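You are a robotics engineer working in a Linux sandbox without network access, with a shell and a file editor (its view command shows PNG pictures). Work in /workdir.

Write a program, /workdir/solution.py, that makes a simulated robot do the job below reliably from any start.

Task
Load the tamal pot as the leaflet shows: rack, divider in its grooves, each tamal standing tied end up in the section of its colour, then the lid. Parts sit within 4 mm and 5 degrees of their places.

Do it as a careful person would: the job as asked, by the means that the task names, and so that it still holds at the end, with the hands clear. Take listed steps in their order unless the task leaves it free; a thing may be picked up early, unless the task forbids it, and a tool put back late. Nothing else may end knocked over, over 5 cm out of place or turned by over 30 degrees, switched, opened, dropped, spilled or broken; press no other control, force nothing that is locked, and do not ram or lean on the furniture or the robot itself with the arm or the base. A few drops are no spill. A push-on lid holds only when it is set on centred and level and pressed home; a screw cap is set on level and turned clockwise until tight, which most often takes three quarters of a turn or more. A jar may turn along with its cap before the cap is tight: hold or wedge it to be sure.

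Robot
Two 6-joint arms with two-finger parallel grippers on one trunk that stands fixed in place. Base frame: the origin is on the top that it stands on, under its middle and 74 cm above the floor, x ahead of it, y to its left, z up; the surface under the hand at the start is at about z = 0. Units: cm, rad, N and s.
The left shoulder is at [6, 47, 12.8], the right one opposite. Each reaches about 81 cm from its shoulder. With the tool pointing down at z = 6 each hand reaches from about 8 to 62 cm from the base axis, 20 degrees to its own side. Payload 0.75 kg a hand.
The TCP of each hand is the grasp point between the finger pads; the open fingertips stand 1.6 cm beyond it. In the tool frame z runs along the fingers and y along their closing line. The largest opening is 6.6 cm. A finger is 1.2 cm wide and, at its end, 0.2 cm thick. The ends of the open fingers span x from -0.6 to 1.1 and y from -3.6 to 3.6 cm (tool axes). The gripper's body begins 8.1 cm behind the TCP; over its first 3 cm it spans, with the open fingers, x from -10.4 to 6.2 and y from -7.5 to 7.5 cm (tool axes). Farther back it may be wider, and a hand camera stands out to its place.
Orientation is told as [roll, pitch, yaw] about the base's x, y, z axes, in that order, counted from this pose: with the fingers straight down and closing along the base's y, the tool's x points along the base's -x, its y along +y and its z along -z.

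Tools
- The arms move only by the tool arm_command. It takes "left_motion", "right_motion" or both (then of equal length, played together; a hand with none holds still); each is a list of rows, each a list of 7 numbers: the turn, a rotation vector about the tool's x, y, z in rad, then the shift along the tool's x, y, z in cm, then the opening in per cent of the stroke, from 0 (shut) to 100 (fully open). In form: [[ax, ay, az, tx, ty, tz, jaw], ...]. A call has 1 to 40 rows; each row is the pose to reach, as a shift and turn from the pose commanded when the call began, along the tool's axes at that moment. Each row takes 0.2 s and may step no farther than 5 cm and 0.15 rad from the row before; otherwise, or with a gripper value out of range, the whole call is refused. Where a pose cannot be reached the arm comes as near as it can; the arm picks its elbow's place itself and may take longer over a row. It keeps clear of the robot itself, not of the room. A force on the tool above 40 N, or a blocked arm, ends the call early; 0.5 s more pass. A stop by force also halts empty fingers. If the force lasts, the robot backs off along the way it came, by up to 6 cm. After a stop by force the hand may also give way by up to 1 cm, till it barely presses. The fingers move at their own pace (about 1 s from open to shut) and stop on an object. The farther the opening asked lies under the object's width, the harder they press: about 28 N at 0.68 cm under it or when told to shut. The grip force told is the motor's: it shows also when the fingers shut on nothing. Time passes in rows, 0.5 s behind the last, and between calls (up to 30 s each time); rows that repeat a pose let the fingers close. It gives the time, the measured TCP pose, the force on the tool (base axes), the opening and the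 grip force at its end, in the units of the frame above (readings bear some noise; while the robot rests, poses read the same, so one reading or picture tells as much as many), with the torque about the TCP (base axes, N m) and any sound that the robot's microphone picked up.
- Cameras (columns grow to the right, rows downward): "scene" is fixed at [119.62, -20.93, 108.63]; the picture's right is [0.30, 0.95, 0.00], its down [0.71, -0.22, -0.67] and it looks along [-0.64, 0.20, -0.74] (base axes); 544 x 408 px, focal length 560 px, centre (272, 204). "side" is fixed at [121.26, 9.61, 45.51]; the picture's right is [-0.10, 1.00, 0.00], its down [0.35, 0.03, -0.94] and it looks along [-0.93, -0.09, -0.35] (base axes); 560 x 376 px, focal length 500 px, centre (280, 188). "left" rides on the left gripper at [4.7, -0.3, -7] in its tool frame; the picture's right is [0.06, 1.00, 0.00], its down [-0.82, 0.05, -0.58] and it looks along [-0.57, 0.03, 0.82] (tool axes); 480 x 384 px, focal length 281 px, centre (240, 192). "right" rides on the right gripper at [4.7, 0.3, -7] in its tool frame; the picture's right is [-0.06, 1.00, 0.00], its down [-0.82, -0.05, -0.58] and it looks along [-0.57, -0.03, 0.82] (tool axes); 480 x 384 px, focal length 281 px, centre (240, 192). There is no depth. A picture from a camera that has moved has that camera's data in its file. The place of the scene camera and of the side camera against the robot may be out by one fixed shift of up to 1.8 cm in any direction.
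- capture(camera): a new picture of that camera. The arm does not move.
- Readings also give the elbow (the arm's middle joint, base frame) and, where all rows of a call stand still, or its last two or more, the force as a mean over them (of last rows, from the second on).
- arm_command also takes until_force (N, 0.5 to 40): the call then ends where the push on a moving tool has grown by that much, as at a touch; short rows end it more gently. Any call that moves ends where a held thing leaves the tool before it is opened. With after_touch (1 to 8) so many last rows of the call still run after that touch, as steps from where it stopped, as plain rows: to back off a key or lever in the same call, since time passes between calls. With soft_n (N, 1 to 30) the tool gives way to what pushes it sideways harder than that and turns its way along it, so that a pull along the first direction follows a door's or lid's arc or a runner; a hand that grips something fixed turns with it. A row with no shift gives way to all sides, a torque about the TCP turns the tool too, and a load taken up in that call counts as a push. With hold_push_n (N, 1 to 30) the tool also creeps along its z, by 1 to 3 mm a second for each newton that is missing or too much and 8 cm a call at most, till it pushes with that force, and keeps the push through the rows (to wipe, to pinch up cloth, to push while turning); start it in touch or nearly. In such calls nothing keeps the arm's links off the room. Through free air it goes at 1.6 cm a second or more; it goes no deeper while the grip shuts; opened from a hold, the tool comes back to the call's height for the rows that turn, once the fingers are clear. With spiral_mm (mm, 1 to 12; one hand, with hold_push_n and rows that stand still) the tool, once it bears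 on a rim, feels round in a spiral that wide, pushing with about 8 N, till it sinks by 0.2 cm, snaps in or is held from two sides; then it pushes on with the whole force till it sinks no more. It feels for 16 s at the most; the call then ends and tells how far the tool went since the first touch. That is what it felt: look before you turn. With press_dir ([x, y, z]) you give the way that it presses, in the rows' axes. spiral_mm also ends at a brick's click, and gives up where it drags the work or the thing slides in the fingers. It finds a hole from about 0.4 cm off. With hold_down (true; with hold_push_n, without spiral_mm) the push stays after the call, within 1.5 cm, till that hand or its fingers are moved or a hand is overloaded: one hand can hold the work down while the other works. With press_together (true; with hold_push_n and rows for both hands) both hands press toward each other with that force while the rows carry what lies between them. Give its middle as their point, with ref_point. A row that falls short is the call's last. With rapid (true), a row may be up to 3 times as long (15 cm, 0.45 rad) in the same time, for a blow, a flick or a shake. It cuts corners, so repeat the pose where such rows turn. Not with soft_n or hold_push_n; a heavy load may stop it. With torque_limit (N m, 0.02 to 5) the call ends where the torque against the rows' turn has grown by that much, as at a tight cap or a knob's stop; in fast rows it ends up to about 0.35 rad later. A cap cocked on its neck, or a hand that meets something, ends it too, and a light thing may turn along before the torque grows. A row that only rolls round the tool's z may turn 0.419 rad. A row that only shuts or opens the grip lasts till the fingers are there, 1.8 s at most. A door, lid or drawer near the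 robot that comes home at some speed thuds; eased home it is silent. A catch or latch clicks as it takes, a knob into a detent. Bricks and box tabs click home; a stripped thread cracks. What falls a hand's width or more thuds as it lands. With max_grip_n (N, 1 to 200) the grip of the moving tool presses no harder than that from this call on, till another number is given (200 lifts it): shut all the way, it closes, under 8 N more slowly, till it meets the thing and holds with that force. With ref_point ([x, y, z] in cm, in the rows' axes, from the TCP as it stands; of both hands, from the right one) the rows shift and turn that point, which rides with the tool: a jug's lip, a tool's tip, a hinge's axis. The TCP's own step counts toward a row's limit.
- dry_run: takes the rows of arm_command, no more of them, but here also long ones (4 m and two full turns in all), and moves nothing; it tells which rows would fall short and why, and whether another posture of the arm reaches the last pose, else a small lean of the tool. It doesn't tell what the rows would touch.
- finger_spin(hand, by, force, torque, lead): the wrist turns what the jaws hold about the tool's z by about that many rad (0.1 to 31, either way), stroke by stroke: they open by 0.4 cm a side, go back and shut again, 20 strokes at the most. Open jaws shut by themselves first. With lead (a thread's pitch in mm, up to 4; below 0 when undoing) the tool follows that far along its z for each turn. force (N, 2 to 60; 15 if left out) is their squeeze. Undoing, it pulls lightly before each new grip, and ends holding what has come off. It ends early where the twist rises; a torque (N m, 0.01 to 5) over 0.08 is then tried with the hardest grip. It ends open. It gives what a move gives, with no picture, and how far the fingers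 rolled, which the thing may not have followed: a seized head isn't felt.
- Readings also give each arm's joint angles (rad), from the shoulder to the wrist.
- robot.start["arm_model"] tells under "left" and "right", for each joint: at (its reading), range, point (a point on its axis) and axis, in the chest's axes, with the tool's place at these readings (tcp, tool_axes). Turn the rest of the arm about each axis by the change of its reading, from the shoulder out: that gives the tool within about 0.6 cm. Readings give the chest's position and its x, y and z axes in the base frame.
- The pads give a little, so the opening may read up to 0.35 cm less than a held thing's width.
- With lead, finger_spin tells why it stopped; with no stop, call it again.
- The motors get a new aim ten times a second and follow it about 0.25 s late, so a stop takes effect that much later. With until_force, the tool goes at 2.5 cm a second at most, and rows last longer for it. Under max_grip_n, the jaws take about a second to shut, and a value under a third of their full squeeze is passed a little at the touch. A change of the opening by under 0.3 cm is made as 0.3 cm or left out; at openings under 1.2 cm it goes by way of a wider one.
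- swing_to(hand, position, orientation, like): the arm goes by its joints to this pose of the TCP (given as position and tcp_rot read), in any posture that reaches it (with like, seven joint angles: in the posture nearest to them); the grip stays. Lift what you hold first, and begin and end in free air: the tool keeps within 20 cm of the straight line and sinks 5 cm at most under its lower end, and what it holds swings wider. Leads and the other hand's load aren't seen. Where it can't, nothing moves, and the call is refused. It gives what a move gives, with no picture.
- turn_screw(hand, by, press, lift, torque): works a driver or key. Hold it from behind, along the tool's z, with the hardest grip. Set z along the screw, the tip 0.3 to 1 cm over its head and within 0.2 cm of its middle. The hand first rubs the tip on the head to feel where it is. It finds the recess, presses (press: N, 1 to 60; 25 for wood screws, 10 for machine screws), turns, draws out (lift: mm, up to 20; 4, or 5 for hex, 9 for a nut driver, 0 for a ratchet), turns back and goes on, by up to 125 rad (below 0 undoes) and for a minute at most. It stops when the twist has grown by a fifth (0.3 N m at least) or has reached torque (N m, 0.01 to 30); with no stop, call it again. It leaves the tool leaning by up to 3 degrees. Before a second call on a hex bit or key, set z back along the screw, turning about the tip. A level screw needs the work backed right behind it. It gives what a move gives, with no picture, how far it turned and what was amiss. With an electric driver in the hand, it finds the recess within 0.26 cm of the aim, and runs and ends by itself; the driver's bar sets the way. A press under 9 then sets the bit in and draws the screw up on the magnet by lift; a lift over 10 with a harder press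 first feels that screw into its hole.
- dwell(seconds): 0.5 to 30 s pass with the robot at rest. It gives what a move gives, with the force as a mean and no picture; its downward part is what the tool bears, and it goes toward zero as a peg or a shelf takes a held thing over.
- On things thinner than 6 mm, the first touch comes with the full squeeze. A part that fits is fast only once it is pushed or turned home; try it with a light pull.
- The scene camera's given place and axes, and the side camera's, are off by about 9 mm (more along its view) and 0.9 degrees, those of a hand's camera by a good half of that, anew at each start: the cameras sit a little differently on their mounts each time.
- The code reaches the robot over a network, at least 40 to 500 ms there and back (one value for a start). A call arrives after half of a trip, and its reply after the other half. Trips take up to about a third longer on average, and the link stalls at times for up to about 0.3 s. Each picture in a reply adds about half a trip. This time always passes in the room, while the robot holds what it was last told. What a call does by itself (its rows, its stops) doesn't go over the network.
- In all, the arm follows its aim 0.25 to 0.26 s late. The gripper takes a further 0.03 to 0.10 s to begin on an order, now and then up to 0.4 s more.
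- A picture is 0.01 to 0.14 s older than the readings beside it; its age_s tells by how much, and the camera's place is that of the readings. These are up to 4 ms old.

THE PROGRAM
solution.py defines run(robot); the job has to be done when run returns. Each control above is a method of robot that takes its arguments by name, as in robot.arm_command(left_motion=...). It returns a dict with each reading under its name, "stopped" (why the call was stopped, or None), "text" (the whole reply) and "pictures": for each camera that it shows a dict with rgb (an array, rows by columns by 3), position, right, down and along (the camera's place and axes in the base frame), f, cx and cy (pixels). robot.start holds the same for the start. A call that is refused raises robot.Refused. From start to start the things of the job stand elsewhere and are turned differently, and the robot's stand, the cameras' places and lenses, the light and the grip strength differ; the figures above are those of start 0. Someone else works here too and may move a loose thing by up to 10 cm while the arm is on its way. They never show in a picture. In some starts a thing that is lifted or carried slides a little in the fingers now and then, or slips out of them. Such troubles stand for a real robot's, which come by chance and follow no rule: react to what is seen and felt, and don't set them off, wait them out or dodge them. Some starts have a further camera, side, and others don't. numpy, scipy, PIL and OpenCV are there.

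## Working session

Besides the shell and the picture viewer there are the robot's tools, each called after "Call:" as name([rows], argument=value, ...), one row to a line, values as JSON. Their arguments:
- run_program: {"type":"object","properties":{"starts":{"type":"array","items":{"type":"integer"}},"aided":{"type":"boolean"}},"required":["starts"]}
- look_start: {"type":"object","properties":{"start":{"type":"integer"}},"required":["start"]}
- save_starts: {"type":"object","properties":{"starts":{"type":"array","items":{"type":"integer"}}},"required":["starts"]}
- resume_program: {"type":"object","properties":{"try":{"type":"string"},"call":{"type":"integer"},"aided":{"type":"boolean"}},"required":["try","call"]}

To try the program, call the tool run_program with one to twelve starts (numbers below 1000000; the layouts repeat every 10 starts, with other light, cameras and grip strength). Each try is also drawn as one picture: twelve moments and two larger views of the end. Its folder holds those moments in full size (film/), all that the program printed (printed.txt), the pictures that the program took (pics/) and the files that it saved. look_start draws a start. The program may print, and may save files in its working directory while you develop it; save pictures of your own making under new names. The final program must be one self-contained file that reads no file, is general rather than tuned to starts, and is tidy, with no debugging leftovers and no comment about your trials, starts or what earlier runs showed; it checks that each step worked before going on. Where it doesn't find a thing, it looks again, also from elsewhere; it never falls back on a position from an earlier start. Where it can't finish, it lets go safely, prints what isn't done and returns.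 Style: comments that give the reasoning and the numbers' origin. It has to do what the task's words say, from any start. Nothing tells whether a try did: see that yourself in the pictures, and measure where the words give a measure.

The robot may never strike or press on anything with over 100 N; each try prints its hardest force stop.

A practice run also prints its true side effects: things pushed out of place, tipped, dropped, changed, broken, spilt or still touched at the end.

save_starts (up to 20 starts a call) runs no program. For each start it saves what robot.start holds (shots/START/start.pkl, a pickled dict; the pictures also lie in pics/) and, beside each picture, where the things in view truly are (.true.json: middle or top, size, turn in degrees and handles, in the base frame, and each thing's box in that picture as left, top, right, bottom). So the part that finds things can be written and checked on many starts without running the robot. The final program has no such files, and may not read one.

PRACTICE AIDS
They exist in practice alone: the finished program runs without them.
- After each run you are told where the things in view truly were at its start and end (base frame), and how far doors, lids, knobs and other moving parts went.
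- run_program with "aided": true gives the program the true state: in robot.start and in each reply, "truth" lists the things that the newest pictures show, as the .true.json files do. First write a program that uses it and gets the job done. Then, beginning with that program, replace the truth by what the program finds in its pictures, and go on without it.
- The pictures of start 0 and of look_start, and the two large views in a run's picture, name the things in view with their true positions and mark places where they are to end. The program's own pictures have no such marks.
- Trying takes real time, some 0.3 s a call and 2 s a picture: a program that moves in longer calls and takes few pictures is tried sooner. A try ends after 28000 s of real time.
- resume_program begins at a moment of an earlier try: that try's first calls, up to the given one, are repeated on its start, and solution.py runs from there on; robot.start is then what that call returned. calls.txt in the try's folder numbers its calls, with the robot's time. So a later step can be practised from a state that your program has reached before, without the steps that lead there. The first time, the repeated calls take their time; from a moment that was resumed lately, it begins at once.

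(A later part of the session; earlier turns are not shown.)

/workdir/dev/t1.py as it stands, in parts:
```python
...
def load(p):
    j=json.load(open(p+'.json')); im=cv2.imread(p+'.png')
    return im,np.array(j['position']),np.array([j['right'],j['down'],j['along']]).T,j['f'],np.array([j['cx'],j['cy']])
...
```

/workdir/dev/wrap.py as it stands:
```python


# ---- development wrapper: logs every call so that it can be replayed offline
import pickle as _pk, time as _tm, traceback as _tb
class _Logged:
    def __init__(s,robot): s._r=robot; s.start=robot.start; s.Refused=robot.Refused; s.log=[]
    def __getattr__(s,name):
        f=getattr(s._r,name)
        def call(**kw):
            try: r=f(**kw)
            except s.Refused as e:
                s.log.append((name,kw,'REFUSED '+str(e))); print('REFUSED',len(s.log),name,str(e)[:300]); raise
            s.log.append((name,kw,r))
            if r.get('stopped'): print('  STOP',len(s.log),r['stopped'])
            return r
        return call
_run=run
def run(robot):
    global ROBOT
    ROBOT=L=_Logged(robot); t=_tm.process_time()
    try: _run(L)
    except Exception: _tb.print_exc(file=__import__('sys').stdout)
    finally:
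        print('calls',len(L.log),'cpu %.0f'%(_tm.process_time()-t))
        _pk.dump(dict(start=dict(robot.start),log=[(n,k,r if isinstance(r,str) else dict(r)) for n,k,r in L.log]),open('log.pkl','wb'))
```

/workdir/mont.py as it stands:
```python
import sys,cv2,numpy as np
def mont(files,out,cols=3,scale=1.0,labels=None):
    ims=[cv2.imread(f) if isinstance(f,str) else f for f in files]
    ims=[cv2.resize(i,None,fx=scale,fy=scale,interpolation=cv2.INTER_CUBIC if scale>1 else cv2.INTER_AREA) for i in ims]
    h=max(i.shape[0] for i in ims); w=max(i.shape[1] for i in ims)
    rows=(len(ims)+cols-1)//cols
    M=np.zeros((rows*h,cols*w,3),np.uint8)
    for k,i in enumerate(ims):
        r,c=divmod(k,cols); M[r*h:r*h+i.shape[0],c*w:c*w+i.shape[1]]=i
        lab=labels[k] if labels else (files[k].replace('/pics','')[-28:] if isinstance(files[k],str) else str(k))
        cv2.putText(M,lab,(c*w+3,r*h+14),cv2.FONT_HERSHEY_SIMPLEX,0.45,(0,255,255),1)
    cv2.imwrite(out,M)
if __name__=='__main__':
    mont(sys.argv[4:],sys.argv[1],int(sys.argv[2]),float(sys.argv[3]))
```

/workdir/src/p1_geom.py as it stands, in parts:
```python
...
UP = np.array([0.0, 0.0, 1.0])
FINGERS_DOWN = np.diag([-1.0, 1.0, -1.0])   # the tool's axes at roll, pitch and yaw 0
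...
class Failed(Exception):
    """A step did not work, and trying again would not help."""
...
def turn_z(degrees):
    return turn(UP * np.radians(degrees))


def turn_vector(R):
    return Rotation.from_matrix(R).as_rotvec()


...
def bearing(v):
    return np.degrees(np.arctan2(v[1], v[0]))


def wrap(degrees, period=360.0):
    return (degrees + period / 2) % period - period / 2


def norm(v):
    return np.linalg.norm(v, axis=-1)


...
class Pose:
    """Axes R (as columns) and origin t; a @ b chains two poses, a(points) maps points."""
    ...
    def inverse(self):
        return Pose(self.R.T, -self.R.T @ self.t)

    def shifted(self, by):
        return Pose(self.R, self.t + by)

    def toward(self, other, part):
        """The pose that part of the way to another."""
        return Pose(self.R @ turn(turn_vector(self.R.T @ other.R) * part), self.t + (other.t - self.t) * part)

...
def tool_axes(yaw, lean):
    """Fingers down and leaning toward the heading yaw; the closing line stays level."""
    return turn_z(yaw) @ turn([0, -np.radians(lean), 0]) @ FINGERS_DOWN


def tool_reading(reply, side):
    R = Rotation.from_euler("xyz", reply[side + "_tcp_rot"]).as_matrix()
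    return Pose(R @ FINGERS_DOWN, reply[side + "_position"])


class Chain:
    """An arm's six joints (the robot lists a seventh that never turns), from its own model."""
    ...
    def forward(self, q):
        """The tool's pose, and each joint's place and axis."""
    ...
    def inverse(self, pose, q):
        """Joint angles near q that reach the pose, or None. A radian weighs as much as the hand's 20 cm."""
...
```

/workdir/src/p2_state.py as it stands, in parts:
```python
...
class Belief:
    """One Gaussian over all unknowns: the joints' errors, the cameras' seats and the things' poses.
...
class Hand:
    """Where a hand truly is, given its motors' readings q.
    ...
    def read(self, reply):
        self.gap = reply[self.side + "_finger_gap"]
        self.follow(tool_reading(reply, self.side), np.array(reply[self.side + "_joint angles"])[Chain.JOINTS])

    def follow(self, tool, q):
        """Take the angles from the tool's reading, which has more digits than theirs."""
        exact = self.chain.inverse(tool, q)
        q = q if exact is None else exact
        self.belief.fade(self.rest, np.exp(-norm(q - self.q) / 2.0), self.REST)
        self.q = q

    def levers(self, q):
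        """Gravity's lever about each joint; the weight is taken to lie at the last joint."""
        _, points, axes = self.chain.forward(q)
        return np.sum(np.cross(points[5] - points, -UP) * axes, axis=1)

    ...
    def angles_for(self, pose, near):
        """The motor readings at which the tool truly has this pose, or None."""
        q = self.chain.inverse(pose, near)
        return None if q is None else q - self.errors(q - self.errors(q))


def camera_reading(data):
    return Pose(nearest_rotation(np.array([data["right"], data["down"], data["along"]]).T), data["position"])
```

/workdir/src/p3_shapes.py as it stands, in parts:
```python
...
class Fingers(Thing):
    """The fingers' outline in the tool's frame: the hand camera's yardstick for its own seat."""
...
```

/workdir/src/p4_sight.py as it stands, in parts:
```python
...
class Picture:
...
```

```bash
cd /workdir/dev && cat > v5.py <<'E'
from lib import *
O=pickle.load(open('../runs/006_start5/out.pkl','rb'))
f=lambda v:' '.join('%5.1f'%x for x in v*1000)
for tag,qs,q0,q,t,F in O:
    if tag.startswith('step'):
        s=np.sign(qs[0]-qs[-1]); 
        print('%-10s'%tag,' '.join('%5.1f%s'%(e*1000,('+' if d>0 else '-') if abs(d)>0.0015 and np.sign(d)==si else ' ') for e,d,si in zip(qs[0]-q,q-q0,s)),'|',f(qs[-1]-q))
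    else: print('%-10s'%tag,' '*41,'|',f(qs[-1]-q))
E
python3 v5.py
```

```text
go                                                   |   4.7  -7.3 -12.5  -0.5   0.8   4.4
step1        8.9   -5.8+   1.1   -0.5-  -7.3   -4.0  |   3.4 -15.8  -6.9   2.5  -3.8   1.0
step1        5.7+ -10.2  -21.6-   4.0+   0.4+  -2.8  |   0.2 -20.2 -13.6   1.0  -3.1   2.2
step1       -7.8  -31.2- -18.4-   0.7-  -4.7-  -4.8  |  -2.3 -21.2 -10.4   3.7  -1.2   0.2
step1        5.7   -2.8  -17.6    6.3+   0.9+   8.9  |   0.2 -12.8  -9.6   3.3  -2.6   3.9
step1       -8.3  -29.5    1.0    3.4+  -5.9-   4.7+ |  -2.8 -19.5  -7.0   0.4  -2.4  -0.3
step1       -6.8   -1.9+ -19.2-  -4.2   -1.9+   4.0  |  -1.3 -11.9 -11.2  -1.2  -5.4  -1.0
step1        6.3  -28.9    1.6   -0.2-  -2.6   -7.6  |   0.8 -18.9  -6.4   2.8  -6.1  -2.6
step1        4.6   -4.0+   4.6   -4.5   -2.9    8.4  |  -0.9 -14.0  -3.4  -1.5  -6.4   3.4
step3       -2.3- -27.4- -21.1    4.4   -3.9-  -3.2- |   3.2 -17.4 -13.1   1.4  -0.4   1.8
step3       -2.8  -26.2- -16.5-   1.1+  -1.6-   8.4+ |   2.7 -16.2  -8.5  -1.9   1.9   3.4
step3        5.3+  -3.5+  -7.8+   4.7    7.1   -5.9  |  -0.2 -13.5 -15.8   1.7   3.6  -0.9
step3       -4.5-  -5.2  -22.1-  -1.8   -3.6   -6.4  |   1.0 -15.2 -14.1   1.2  -0.1  -1.4
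step3        5.7+ -30.7-  -6.0    2.0+   0.3-   6.3+ |   0.2 -20.7 -14.0  -1.0   3.8   1.3
step3       -4.2- -25.8- -23.4-   3.5    6.1+  -5.5- |   1.3 -15.8 -15.4   0.5   2.6  -0.5
step3       -3.2   -3.7+ -18.6-  -3.2-  -5.7   -5.4  |   2.3 -13.7 -10.6  -0.2  -2.2  -0.4
step3       -3.1- -30.1  -17.5    3.2+   4.7    5.4  |   2.4 -20.1  -9.5   0.2   1.2   0.4
step6        5.3+ -29.7  -15.9-   1.9    6.6   -1.9- |  -0.2 -19.7  -7.9  -1.1   3.1   3.1
step6       -4.8-  -7.1   -3.7+  -3.3   -3.1+   6.2+ |   0.7 -17.1 -11.7  -0.3  -6.6   1.2
step6       -2.4  -27.4- -22.7-   4.2    7.2    5.2  |   3.1 -17.4 -14.7   1.2   3.7   0.2
step6        5.0+  -8.0+  -0.4+  -1.4-  -3.4   -3.1- |  -0.5 -18.0  -8.4   1.6   0.1   1.9
step6        3.4   -8.7   -6.2+  -3.4    0.4+  -2.6  |  -2.1 -18.7 -14.2  -0.4  -3.1   2.4
step6        3.0  -12.7   -4.4+  -4.4   -0.4    5.4+ |  -2.5 -22.7 -12.4  -1.4  -3.9   0.4
step6        2.4   -9.3   -6.9    4.1    4.9   -8.0- |  -3.1 -19.3 -14.9   1.1   1.4  -3.0
step6       -5.5- -27.4-  -9.2+  -3.3   -1.3+   2.3+ |  -0.0 -17.4 -17.2  -0.3  -4.8  -2.7
dither6_1                                            |   0.6 -17.3 -16.3  -1.8  -0.1   1.3
dither6_1                                            |  -0.7 -18.6 -16.4   0.5   0.3   0.4
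dither6_1                                            |   0.3 -16.2  -8.9  -1.2  -5.7   0.3
dither6_1                                            |  -0.7 -20.8  -4.4  -2.3  -0.2   3.2
dither10_1                                           |   1.3 -19.7  -8.0   0.4  -4.5   0.1
dither10_1                                           |  -2.9 -14.7 -10.7   2.2  -2.4  -1.7
dither10_1                                           |   1.6 -19.1 -11.9  -1.1   2.4  -1.2
dither10_1                                           |   0.1 -17.9  -8.5  -1.9  -1.6   1.5
dither5_2                                            |   0.6 -18.2 -11.8  -2.0   0.8   1.3
dither5_2                                            |   3.0 -14.3 -16.2  -0.9  -2.2   1.3
dither5_2                                            |   1.7 -16.1 -15.2   2.8  -0.2  -0.8
dither5_2                                            |   2.8 -23.1  -9.1  -0.6   3.1   4.2
dither8_2                                            |  -1.0 -17.0  -5.0  -3.2  -7.8  -0.3
dither8_2                                            |   0.9 -16.9 -14.0  -0.8  -3.3  -0.2
dither8_2                                            |   1.7 -17.3 -12.7  -1.6  -0.7   3.3
dither8_2                                            |   1.5 -17.6 -10.1  -1.9  -1.3   2.2
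go                                                   |  -5.0  -9.6  -2.7  -0.9  -1.5  -2.9
step1        3.1  -23.2  -14.9   -2.3-  -0.0+  -5.6- |  -2.4 -13.2  -6.9   0.7  -3.5  -0.6
step1        4.0  -23.2    6.1+   2.8+  -5.8-   6.9  |  -1.5 -13.2  -1.9  -0.2  -2.3   1.9
step1       -8.6- -27.3  -16.2    0.9+  -6.6   -6.6  |  -3.1 -17.3  -8.2  -2.1  -3.1  -1.6
step1        7.6+  -2.6+   3.0    3.4   -3.7+   5.0+ |   2.1 -12.6  -5.0   0.4  -7.2   0.0
step1        4.9  -27.9    2.9   -8.4   -9.0-   7.5  |  -0.6 -17.9  -5.1  -5.4  -5.5   2.5
step1       -6.2- -33.5    0.3+   1.7    1.4    7.3  |  -0.7 -23.5  -7.7  -1.3  -2.1   2.3
step1       -6.7   -4.7  -19.3-   0.5   -9.3   -8.6  |  -1.2 -14.7 -11.3  -2.5  -5.8  -3.6
step1       -3.8-  -4.3  -16.1-  -0.0+   4.3   -5.6- |   1.7 -14.3  -8.1  -3.0   0.8  -0.6
step3       10.0   -7.4+  -2.5+  -5.1-   0.8+   0.0- |   4.5 -17.4 -10.5  -2.1  -2.7   5.0
step3       -3.5  -10.9  -13.7-   1.3   -3.6+  -1.3  |   2.0 -20.9  -5.7  -1.7  -7.1   3.7
step3       -4.6  -31.2- -15.6    5.7    3.0    4.0+ |   0.9 -21.2  -7.6   2.7  -0.5  -1.0
step3        7.1+ -30.1  -10.6-   0.8+  -2.5-   7.6  |   1.6 -20.1  -2.6  -2.2   1.0   2.6
step3       -5.7  -31.2-  -2.8+   0.5    1.3-  -5.4  |  -0.2 -21.2 -10.8  -2.5   4.8  -0.4
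step3        5.9  -29.4   -4.4   -4.0+   3.2+   6.2+ |   0.4 -19.4 -12.4  -7.0  -0.3   1.2
step3       -1.3-  -7.3+ -18.5-  -5.9-  -1.2+  -2.2- |   4.2 -17.3 -10.5  -2.9  -4.7   2.8
step3       -3.9  -31.9- -14.6-   0.9    6.4   -0.5  |   1.6 -21.9  -6.6  -2.1   2.9   4.5
step6        3.5+  -8.0+   0.2+   1.1   -4.8    6.4+ |  -2.0 -18.0  -7.8  -1.9  -1.3   1.4
step6        2.7  -30.2- -13.0-  -1.1    0.8+   4.0  |  -2.8 -20.2  -5.0  -4.1  -2.7  -1.0
step6       -3.9-  -5.6  -14.3    0.6   -4.5-  -0.9- |   1.6 -15.6  -6.3  -2.4  -1.0   4.1
step6        6.8+ -30.0   -1.8+  -3.0- -10.4   -1.6  |   1.3 -20.0  -9.8   0.0  -6.9   3.4
step6       -3.6-  -9.5+ -14.7-  -0.2+  -4.9+  -0.7  |   1.9 -19.5  -6.7  -3.2  -8.4   4.3
step6       -3.4  -32.8-   0.7+  -0.5-  -4.4-   1.9+ |   2.1 -22.8  -7.3   2.5  -0.9  -3.1
step6        4.9+  -6.5   -5.5+  -3.2    4.2+  -4.7- |  -0.6 -16.5 -13.5  -0.2   0.7   0.3
step6       -1.5- -28.0  -18.8-  -4.8   -3.7-   0.3- |   4.0 -18.0 -10.8  -1.8  -0.2   5.3
dither6_1                                            |   3.2 -16.6 -13.2  -2.1   2.0   2.1
dither6_1                                            |   2.1 -23.3  -6.4   0.4  -2.9   3.8
dither6_1                                            |   3.3 -19.2  -9.7  -2.6   5.1   2.2
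dither6_1                                            |   1.4 -17.0 -10.6  -1.3  -7.3   4.3
dither10_1                                           |   2.0 -18.8 -16.9  -1.1   6.8  -0.4
dither10_1                                           |   2.8 -13.9 -12.3  -1.9   1.4   0.7
dither10_1                                           |  -2.1 -18.4  -8.0  -2.0   0.1  -1.2
dither10_1                                           |  -0.2 -22.1 -12.3  -2.2   1.1  -0.5
dither5_2                                            |   1.1 -21.6  -3.0  -1.5  -1.2  -0.7
dither5_2                                            |   3.3 -20.7  -8.6  -3.0  -2.2   7.5
dither5_2                                            |   3.0 -21.0  -1.9  -2.9  -3.5   2.2
dither5_2                                            |  -0.9 -21.3  -6.9  -0.9   3.2  -0.2
dither8_2                                            |   0.2 -16.1 -11.4  -1.3   0.5   0.0
dither8_2                                            |   3.4 -18.7  -9.1  -2.2  -6.6   0.9
dither8_2                                            |  -1.0 -21.4  -7.7   0.7  -2.9   0.5
dither8_2                                            |  -0.0 -17.1 -13.1   4.3   1.1  -2.9
```

```bash
cd /workdir/dev && cat > v5.py <<'E'
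from lib import *
O=pickle.load(open('../runs/006_start5/out.pkl','rb'))
D=pickle.load(open('../runs/006_start5/log.pkl','rb')); ch=Chain(D['start'],'right')
f=lambda v:' '.join('%5.1f'%x for x in v)
for (tag,qs,q0,q,t,F),(n,k,r) in zip(O,D['log'][1:]):
    if tag.startswith('dith'):
        A=ch.forward(qs[-1])[0]; M=ch.forward(q)[0]; qj=np.array(r['right_joint angles'])[Chain.JOINTS]
        print('%-10s'%tag,t,f((M.t-A.t)*10),'|',f(turn_vector(M.R@A.R.T)*1000),'|',f((qj-q)*1000),'|',f((qs[-1]-q)*1000),F)
E
python3 v5.py
```

```text
dither6_1  43.6  -0.6  -0.8 -13.8 | -27.7  19.4   0.8 |   0.5   1.3  -0.6  -0.2   0.8   1.1 |   0.6 -17.3 -16.3  -1.8  -0.1   1.3 [-1.0, -0.1, -2.3]
dither6_1  45.7  -0.5  -0.4 -14.4 | -29.5  18.4   1.1 |   0.4  -0.4   1.2   0.3  -1.2   0.5 |  -0.7 -18.6 -16.4   0.5   0.3   0.4 [-0.9, -0.9, -1.2]
dither6_1  47.9  -0.5  -0.6 -11.0 | -25.1  17.8  -0.1 |   0.9  -2.1   2.3  -1.5  -2.2   2.4 |   0.3 -16.2  -8.9  -1.2  -5.7   0.3 [-0.6, -0.9, 0.1]
dither6_1  50.0   0.1   1.6 -11.3 | -20.5  15.4   4.0 |   1.0   0.3   2.3  -0.3  -1.9   0.7 |  -0.7 -20.8  -4.4  -2.3  -0.2   3.2 [2.1, 2.8, 1.1]
dither10_1 53.0   0.5  -0.5 -12.3 | -27.4  16.9  -1.4 |   0.3  -1.3   1.8   1.2  -0.0  -0.9 |   1.3 -19.7  -8.0   0.4  -4.5   0.1 [-0.6, -0.4, -1.0]
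dither10_1 55.8  -1.2  -0.1 -10.8 | -24.3  13.7   1.0 |   0.5  -1.7   0.9  -0.6  -1.4  -0.3 |  -2.9 -14.7 -10.7   2.2  -2.4  -1.7 [-0.8, 0.8, 0.3]
dither10_1 58.8   0.7   0.1 -13.0 | -23.2  16.6  -2.6 |  -0.5  -0.7  -0.9   1.1   1.8  -1.0 |   1.6 -19.1 -11.9  -1.1   2.4  -1.2 [1.6, 1.9, 1.4]
dither10_1 61.7  -0.2   0.3 -11.5 | -22.7  16.6   1.4 |   0.6  -1.7   3.3  -1.1  -3.1   1.3 |   0.1 -17.9  -8.5  -1.9  -1.6   1.5 [0.8, -0.1, -0.9]
dither5_2  64.5   0.0   0.3 -12.6 | -23.6  17.4   0.8 |   1.5  -0.5   1.5  -0.6  -1.4   1.3 |   0.6 -18.2 -11.8  -2.0   0.8   1.3 [1.4, 1.4, 1.2]
dither5_2  67.4   0.1  -2.1 -12.4 | -27.1  18.2  -1.7 |   1.3  -1.4   3.2   0.2  -1.1   0.1 |   3.0 -14.3 -16.2  -0.9  -2.2   1.3 [-0.8, -2.0, -0.6]
dither5_2  70.3   0.7  -1.4 -12.9 | -27.8  14.9  -2.7 |   0.1   0.2   1.9   1.4  -0.8  -0.4 |   1.7 -16.1 -15.2   2.8  -0.2  -0.8 [-0.8, -1.2, -2.1]
dither5_2  73.2   1.7   0.5 -13.8 | -24.7  15.6   1.5 |   0.6  -1.7   1.0  -1.1  -0.1   1.4 |   2.8 -23.1  -9.1  -0.6   3.1   4.2 [0.8, 1.7, 0.7]
dither8_2  77.3  -1.2   0.1 -10.1 | -23.3  18.9   0.7 |   0.2  -1.3   3.1   0.3  -1.2   1.1 |  -1.0 -17.0  -5.0  -3.2  -7.8  -0.3 [0.2, 0.1, 0.0]
dither8_2  81.4  -0.5  -1.2 -12.9 | -28.2  19.3  -1.2 |   1.5  -0.7   1.3  -0.4  -0.5   0.4 |   0.9 -16.9 -14.0  -0.8  -3.3  -0.2 [0.0, -0.2, -0.6]
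dither8_2  85.5   0.1  -0.7 -12.6 | -25.4  17.5   1.6 |  -0.4  -0.5  -0.2   1.8  -1.0  -0.0 |   1.7 -17.3 -12.7  -1.6  -0.7   3.3 [0.2, 0.0, 0.1]
dither8_2  89.8   0.1  -0.4 -11.8 | -23.7  17.0   0.8 |   1.0  -1.4   0.4  -1.0  -0.2   1.9 |   1.5 -17.6 -10.1  -1.9  -1.3   2.2 [-0.7, -0.1, 0.2]
dither6_1  131.4  -0.2  -1.7 -12.6 | -17.8  21.4  -1.2 |   0.3  -0.3   0.3  -1.0  -0.5   0.4 |   3.2 -16.6 -13.2  -2.1   2.0   2.1 [0.4, 1.1, 1.3]
dither6_1  133.5   0.6  -1.0 -13.8 | -23.3  22.9   1.6 |  -0.1  -1.2   1.1   0.8  -1.5   0.2 |   2.1 -23.3  -6.4   0.4  -2.9   3.8 [-0.5, -0.3, -0.7]
dither6_1  135.6   1.0  -0.7 -12.5 | -14.6  18.9  -1.3 |   1.1  -1.1   2.5  -1.3  -1.1   0.3 |   3.3 -19.2  -9.7  -2.6   5.1   2.2 [2.2, 1.8, 1.5]
dither6_1  137.7  -1.5  -2.0 -12.3 | -23.4  26.1   2.6 |   0.3  -1.1   1.3   0.3  -1.1  -0.5 |   1.4 -17.0 -10.6  -1.3  -7.3   4.3 [-1.3, -2.5, -1.9]
dither10_1 140.6  -0.1  -1.1 -14.8 | -18.8  22.1  -2.3 |  -0.3  -0.6  -0.1  -1.5   0.0   0.6 |   2.0 -18.8 -16.9  -1.1   6.8  -0.4 [0.7, 2.2, 0.0]
dither10_1 143.5  -0.3  -1.6 -11.0 | -15.5  19.4  -2.2 |   0.9  -0.7   2.4  -0.8  -1.3   0.1 |   2.8 -13.9 -12.3  -1.9   1.4   0.7 [-1.1, -0.8, -1.4]
dither10_1 146.5  -1.4   0.7 -11.7 | -16.1  20.9   0.9 |  -0.6  -0.6   2.5   0.2  -1.3  -0.3 |  -2.1 -18.4  -8.0  -2.0   0.1  -1.2 [0.1, -0.2, 0.1]
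dither10_1 149.6  -0.9  -0.1 -15.0 | -20.8  26.0  -0.4 |  -0.3  -0.6   3.7   0.5  -1.6   0.4 |  -0.2 -22.1 -12.3  -2.2   1.1  -0.5 [-1.4, 0.5, -0.4]
dither5_2  152.5   0.5   0.1 -11.7 | -16.4  20.0  -1.9 |   0.6  -2.6   3.3  -1.1  -2.2   0.3 |   1.1 -21.6  -3.0  -1.5  -1.2  -0.7 [1.1, 0.9, 0.4]
dither5_2  155.4   0.2  -1.2 -13.3 | -20.6  24.1   3.8 |   0.6   0.4   0.9  -1.3   0.9   1.5 |   3.3 -20.7  -8.6  -3.0  -2.2   7.5 [0.7, 0.6, 0.0]
dither5_2  158.3   0.8  -0.5 -11.1 | -16.3  21.0  -1.0 |   0.9   0.3   2.2  -0.4  -1.0  -0.3 |   3.0 -21.0  -1.9  -2.9  -3.5   2.2 [1.8, 2.0, 1.1]
dither5_2  161.2   0.2   1.0 -12.7 | -16.5  18.8   0.7 |  -0.1  -0.3   0.4  -0.2  -0.6  -0.2 |  -0.9 -21.3  -6.9  -0.9   3.2  -0.2 [1.9, 1.4, 0.7]
dither8_2  165.3  -1.0  -0.7 -11.8 | -17.4  20.7  -0.2 |  -0.4  -1.3   2.6  -0.0  -0.1   0.1 |   0.2 -16.1 -11.4  -1.3   0.5   0.0 [-0.1, -0.1, 0.1]
dither8_2  169.3  -0.6  -2.2 -12.5 | -21.7  26.6  -2.7 |  -1.2  -1.6   0.7   0.6  -0.8   0.1 |   3.4 -18.7  -9.1  -2.2  -6.6   0.9 [-1.0, -1.2, -1.2]
dither8_2  173.4  -0.6  -0.1 -13.3 | -22.4  22.9   1.4 |  -0.1  -0.7   2.9  -1.0  -1.1   2.0 |  -1.0 -21.4  -7.7   0.7  -2.9   0.5 [2.0, 0.9, -0.3]
dither8_2  177.5  -0.4  -1.5 -12.9 | -22.4  19.0  -2.6 |   0.6  -0.9   1.0   0.3  -0.9   0.3 |  -0.0 -17.1 -13.1   4.3   1.1  -2.9 [0.5, -0.4, -1.2]
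```

```bash
cd /workdir && cat > src/p5_arm.py <<'E'


# ---------------------------------------------------------------- the arms

class Arm:
    """Leads a hand to true poses, making up for its joints' friction and droop."""
    FRICTION = np.array([4.8, 10.0, 7.0, 2.5, 3.0, 4.0]) / 1000    # rad by which a moving joint trails its aim
    DROOP = np.array([0, 0.33, 0.3, 0.2, 0.2, 0]) / 1000           # rad per cm of lever
    STROKE, ROW = 6.6, 0.2

    def __init__(self, robot, belief, side):
        self.robot, self.side = robot, side
        self.hand = Hand(belief, robot.start, side)
        self.chain, self.fingers = self.hand.chain, Fingers(self.hand)
        self.opening, self.bias = self.hand.gap, np.zeros(6)
        self.aim = self.goal = self.reply = None

    @property
    def pose(self):
        return self.hand.pose

    def start(self):
        """Rows count from the commanded pose, which no reading tells; a short swing upward sets it."""
        self.aim = self.chain.forward(self.hand.q)[0].shifted(1.5 * UP)
        self.reply = self.robot.swing_to(
            hand=self.side, position=self.aim.t.tolist(), like=self.robot.start[self.side + "_joint angles"],
            orientation=Rotation.from_matrix(self.aim.R @ FINGERS_DOWN).as_euler("xyz").tolist())
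        self.hand.read(self.reply)

    def play(self, aims, openings=None, **options):
        """Send joint aims as rows. True if they all ran."""
        poses = [self.chain.forward(q)[0] for q in aims] if aims is not None else [self.aim] * len(openings)
        openings = [self.opening] * len(poses) if openings is None else openings
        for first in range(0, len(poses), 40):
            steps = [self.aim.inverse() @ pose for pose in poses[first:first + 40]]
            rows = [np.r_[turn_vector(step.R), step.t, min(100.0, 100 * opening / self.STROKE)].tolist()
                    for step, opening in zip(steps, openings[first:])]
            self.reply = self.robot.arm_command(**{self.side + "_motion": rows}, **options)
            self.hand.read(self.reply)
            if self.reply["stopped"]:
                self.aim = tool_reading(self.reply, self.side)
                return False
            self.aim = self.aim @ steps[-1]
        return True

    def route(self, start, q, goal, speed=18.0):
        """Motor angles, a row apart, along a straight line on which the hand turns about the upright; or None."""
        swing = wrap(bearing(goal.R[:, 1]) - bearing(start.R[:, 1]))
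        for yaw in (swing, swing - 360 * np.sign(swing)) if abs(swing) > 20 else (swing,):
            end = Pose(turn_z(-yaw) @ goal.R, goal.t)
            # A row may turn 0.15 rad; easing in and out makes the fastest row 1.6 times the mean.
            turning = np.hypot(np.radians(yaw), norm(turn_vector(start.R.T @ end.R)))
            count = int(np.ceil(1.6 * max(norm(goal.t - start.t) / (speed * self.ROW), turning / 0.115, 0.1)))
            angles = [q]
            for part in (1 - np.cos(np.pi * np.arange(1, count + 1) / count)) / 2:
                pose = start.toward(end, part)
                next_q = self.hand.angles_for(Pose(turn_z(yaw * part) @ pose.R, pose.t), angles[-1])
                if next_q is None or np.abs(next_q - angles[-1]).max() > 0.45:
                    break
                angles.append(next_q)
            else:
                return np.array(angles[1:])
        return None

    def drive(self, angles, learn=True, **options):
        """Run through motor angles. Each aim leads its joint by the friction, and lets off at the end."""
        before = q = self.hand.q
        lead, aims = np.zeros(6), []
        for target in angles:
            lead = np.clip(lead + 6 * (target - q), -self.FRICTION, self.FRICTION)
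            rest = target + self.bias - self.DROOP * self.hand.levers(target)
            aims.append(rest + lead)
            q = target
        done = self.play(aims + [aims[-1]] * 2 + [rest], **options)
        if done and learn:
            # A joint that was pushed shows where its friction band lies; the arm's tremor allows only half a step.
            pushed = np.abs(lead) > 0.6 * self.FRICTION
            self.bias += np.clip(q - self.hand.q, -0.02, 0.02) * np.where(pushed, 0.5, 0.2)
        return done

    def move(self, *goals, speed=18.0, **options):
        start, q, legs = self.pose, self.hand.q, []
        for goal in goals:
            legs.append(self.route(start, q, goal, speed))
            if legs[-1] is None:
                raise Failed(f"the {self.side} arm can't reach {goal.t.round(1)}")
            start, q = goal, legs[-1][-1]
        return self.drive(np.vstack(legs), **options)

    def settle(self, goal, point=(0, 0, 0), within=0.1, tries=8):
        """Correct until a point of the tool's frame is that near its place, seen from above."""
        for _ in range(tries):
            miss = goal(point) - self.pose(point)
            askew = np.degrees(norm(turn_vector(goal.R @ self.pose.R.T)))
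            if norm(miss[:2]) < within and abs(miss[2]) < 2.5 * within and askew < 0.5:
                return True
            self.move(goal, speed=5.0)
        return False

    def grip(self, opening, force=200.0):
        self.opening = opening
        self.play(None, [opening] * 3, max_grip_n=force)
        return self.hand.gap

    def look(self):
        data = self.robot.capture(camera=self.side)["pictures"][self.side]
        self.hand.follow(camera_reading(data) @ self.hand.mount.inverse(), self.hand.q)
        return Picture(data, self.hand.camera, self.fingers)
E
cat > dev/x2.py <<'E'

def run(robot):
    rng=np.random.default_rng(0); B=Belief()
    np.set_printoptions(precision=1,suppress=True,linewidth=200)
    for side,Ps in(('right',[(40,15,[36,-14,26]),(50,15,[28,-3,25]),(50,15,[28,-3,19]),(40,15,[42,-14,20])]),('left',[(-135,15,[14,20,22]),(-45,15,[28,12,22]),(-45,30,[46,6,16]),(-85,30,[28,12,24])])):
        A=Arm(robot,B,side); A.start()
        for y,l,p in Ps:
            G=Pose(tool_axes(y,l),p); pt=G.inverse()(G.t-8*UP)
            for k in range(3):
                if k: G=G.shifted(rng.normal(0,.2,3))
                s=''
                for i in range(4):
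                    A.move(G,speed=18 if i==0 else 5); m=(A.pose(pt)-G(pt))*10; s+=' %4.1f/%4.1f/%3.1f'%(norm(m[:2]),m[2],np.degrees(norm(turn_vector(G.R@A.pose.R.T))))
                print(side[0],s,A.bias*1000)
        A.move(Pose(tool_axes(20,10),[38,-22,27]) if side=='right' else Pose(tool_axes(-40,10),[28,22,26]))
E
cat src/p1_geom.py src/p2_state.py src/p3_shapes.py src/p4_sight.py src/p5_arm.py dev/x2.py dev/wrap.py > solution.py
```

```text
(no output)
```

Call:
run_program(starts=[5], aided=true)

```text
start 5: the program ran to its end; ended at 42 s after 27 calls; force stops 0; side effects: none; picture: runs/007_start5/film.png
truly, at the start (base frame, cm): steaming rack middle [42.8, -18.0, 7.5], turned 135.0 degrees; pot divider middle [50.2, 3.2, 5.8], turned -165.0 degrees; green tamal middle [13.4, 19.1, 6.4], turned 135.0 degrees; green tamal middle [22.6, 19.8, 6.4], turned 135.0 degrees; green tamal middle [4.2, 18.4, 6.4], turned 135.0 degrees; red tamal middle [14.1, 28.3, 6.4], turned 135.0 degrees; red tamal middle [12.7, 9.9, 6.4], turned 135.0 degrees; red tamal middle [17.7, 14.8, 6.4], turned 135.0 degrees; pink tamal middle [18.4, 24.0, 6.4], turned 135.0 degrees; pink tamal middle [9.2, 23.3, 6.4], turned 135.0 degrees; pink tamal middle [8.5, 14.1, 6.4], turned 135.0 degrees; domed lid middle [62.8, -16.8, 5.0], turned 135.0 degrees; tamal pot middle [27.9, -1.1, 7.0], turned 135.0 degrees; tamal work board middle [36.4, -0.4, 1.5], turned 135.0 degrees; leaflet middle [21.4, -27.7, 13.3], turned 140.0 degrees
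truly, at the end (base frame, cm): steaming rack middle [42.8, -18.0, 7.5], turned 135.0 degrees; pot divider middle [50.2, 3.2, 5.8], turned -165.0 degrees; green tamal middle [13.4, 19.1, 6.4], turned 135.0 degrees; green tamal middle [22.6, 19.8, 6.4], turned 135.0 degrees; green tamal middle [4.2, 18.4, 6.4], turned 135.0 degrees; red tamal middle [14.1, 28.3, 6.4], turned 135.0 degrees; red tamal middle [12.7, 9.9, 6.4], turned 135.0 degrees; red tamal middle [17.7, 14.8, 6.4], turned 135.0 degrees; pink tamal middle [18.4, 24.0, 6.4], turned 135.0 degrees; pink tamal middle [9.2, 23.3, 6.4], turned 135.0 degrees; pink tamal middle [8.5, 14.1, 6.4], turned 135.0 degrees; domed lid middle [62.8, -16.8, 5.0], turned 135.0 degrees; tamal pot middle [27.9, -1.1, 7.0], turned 135.0 degrees; tamal work board middle [36.4, -0.4, 1.5], turned 135.0 degrees; leaflet middle [21.4, -27.7, 13.3], turned 140.0 degrees
r   0.3/-1.5/0.2  1.3/ 1.2/0.2  1.3/ 0.1/0.2  0.7/-0.7/0.2 [-1.1 -2.7  2.  -0.4  0.5  0.6]
r   1.8/-2.0/0.5  1.0/-0.2/0.2  2.0/-0.3/0.5  0.7/ 0.1/0.1 [-0.6 -2.3 -0.6 -0.2 -3.4 -0. ]
r   1.1/-0.4/0.2  1.0/ 1.3/0.3  0.6/-0.1/0.3  1.0/-0.3/0.2 [-0.5 -1.4 -2.3 -1.1  0.8 -0.1]
r   1.7/-1.0/0.4  2.3/ 0.3/0.5  2.1/ 1.2/0.4  0.8/ 1.3/0.2 [ 0.2 -1.4  0.2 -2.  -1.8  0.1]
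r   1.2/-0.8/0.0  0.5/-1.0/0.2  0.3/-0.4/0.3  1.3/-0.8/0.2 [ 0.5 -4.6  1.  -1.9 -0.2 -1.8]
r   0.8/-0.8/0.1  1.3/ 0.3/0.2  1.9/ 0.5/0.2  1.9/-1.9/0.3 [ 0.4 -1.9 -5.7 -1.2  1.3 -0.8]
REFUSED 27 arm_command row 1 steps farther than a row can; nothing moved
Traceback (most recent call last):
  File "solution.py", line 854, in run
    try: _run(L)
         ~~~~^^^
  File "solution.py", line 831, in run
    A.move(G,speed=18 if i==0 else 5); m=(A.pose(pt)-G(pt))*10; s+=' %4.1f/%4.1f/%3.1f'%(norm(m[:2]),m[2],np.degrees(norm(turn_vector(G.R@A.pose.R.T))))
    ~~~~~~^^^^^^^^^^^^^^^^^^^^^^^^^^^
  File "solution.py", line 798, in move
    return self.drive(np.vstack(legs), **options)
           ~~~~~~~~~~^^^^^^^^^^^^^^^^^^^^^^^^^^^^
  File "solution.py", line 784, in drive
    done = self.play(aims + [aims[-1]] * 2 + [rest], **options)
  File "solution.py", line 748, in play
    self.reply = self.robot.arm_command(**{self.side + "_motion": rows}, **options)
                 ~~~~~~~~~~~~~~~~~~~~~~^^^^^^^^^^^^^^^^^^^^^^^^^^^^^^^^^^^^^^^^^^^^
  File "solution.py", line 843, in call
    try: r=f(**kw)
           ~^^^^^^
Refused: row 1 steps farther than a row can; nothing moved
calls 27 cpu 0
```

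```bash
cd /workdir/dev && cat > v6.py <<'E'
from lib import *
D=pickle.load(open('../runs/007_start5/log.pkl','rb'))
for n,k,r in D['log'][-4:]:
    print(np.array(k['right_motion']).round(3)); print(r if isinstance(r,str) else (r['right_position'],r['right_tcp_rot'],r['right_joint angles'],r['right_elbow']))
E
python3 v6.py
```

```text
[[ -0.    -0.     0.01  -0.31  -0.     0.35 100.  ]
 [ -0.    -0.     0.01  -0.31  -0.     0.35 100.  ]
 [ -0.    -0.     0.01  -0.31  -0.     0.35 100.  ]
 [ -0.    -0.     0.    -0.04   0.03   0.03 100.  ]]
([28.06, -2.78, 24.92], [0.0, -0.265, 0.873], [1.134, 0.304, 0.0, 1.114, -0.068, 1.468, 0.26], [12.18, -33.68, 39.61])
[[ -0.    -0.     0.     0.25  -0.35  -0.3  100.  ]
 [ -0.    -0.     0.     0.25  -0.35  -0.3  100.  ]
 [ -0.    -0.     0.     0.25  -0.35  -0.3  100.  ]
 [  0.     0.     0.     0.13  -0.05  -0.   100.  ]]
([27.96, -3.08, 24.68], [-0.001, -0.257, 0.873], [1.134, 0.298, 0.0, 1.129, -0.068, 1.468, 0.26], [12.1, -33.82, 39.69])
[[  0.    -0.01   0.     0.62  -0.1    1.15 100.  ]
 [  0.    -0.01   0.     1.57   0.02   3.91 100.  ]
 [  0.    -0.     0.     2.1    0.12   5.74 100.  ]
 [  0.    -0.     0.     2.1    0.12   5.74 100.  ]
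 [  0.    -0.     0.     2.1    0.12   5.74 100.  ]
 [ -0.    -0.    -0.     1.88   0.2    5.61 100.  ]]
([27.79, -3.34, 18.39], [-0.002, -0.257, 0.876], [1.134, 0.278, 0.0, 1.37, -0.07, 1.248, 0.272], [11.89, -34.39, 39.99])
[[  0.     0.01   0.    -5.45  -2.13   0.94 100.  ]
 [  0.     0.01   0.01  -6.39  -2.32   0.78 100.  ]
 [  0.     0.01   0.01  -6.39  -2.32   0.78 100.  ]
 [  0.     0.01   0.01  -6.39  -2.32   0.78 100.  ]
 [  0.     0.     0.    -5.87  -1.77   0.41 100.  ]]
REFUSED row 1 steps farther than a row can; nothing moved
```

```bash
cd /workdir && sed -i 's/            self.aim = self.aim @ steps\[-1\]/            self.aim = poses[first + len(steps) - 1]/' src/p5_arm.py && python3 - <<'E'
import glob
from mont import mont
fs=[f for n in (0,2,3,4,5,6,7,8,9,10,11,12) for f in glob.glob(f'shots/{n}/pics/*side.png')]
print(fs); mont(fs[:6],'tmp/m.png',3,1.15)
E
```

```text
['shots/0/pics/000_side.png', 'shots/2/pics/000_side.png', 'shots/3/pics/000_side.png', 'shots/4/pics/000_side.png', 'shots/5/pics/000_side.png', 'shots/6/pics/000_side.png', 'shots/7/pics/000_side.png', 'shots/8/pics/000_side.png', 'shots/9/pics/000_side.png', 'shots/10/pics/000_side.png', 'shots/11/pics/000_side.png', 'shots/12/pics/000_side.png']
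```

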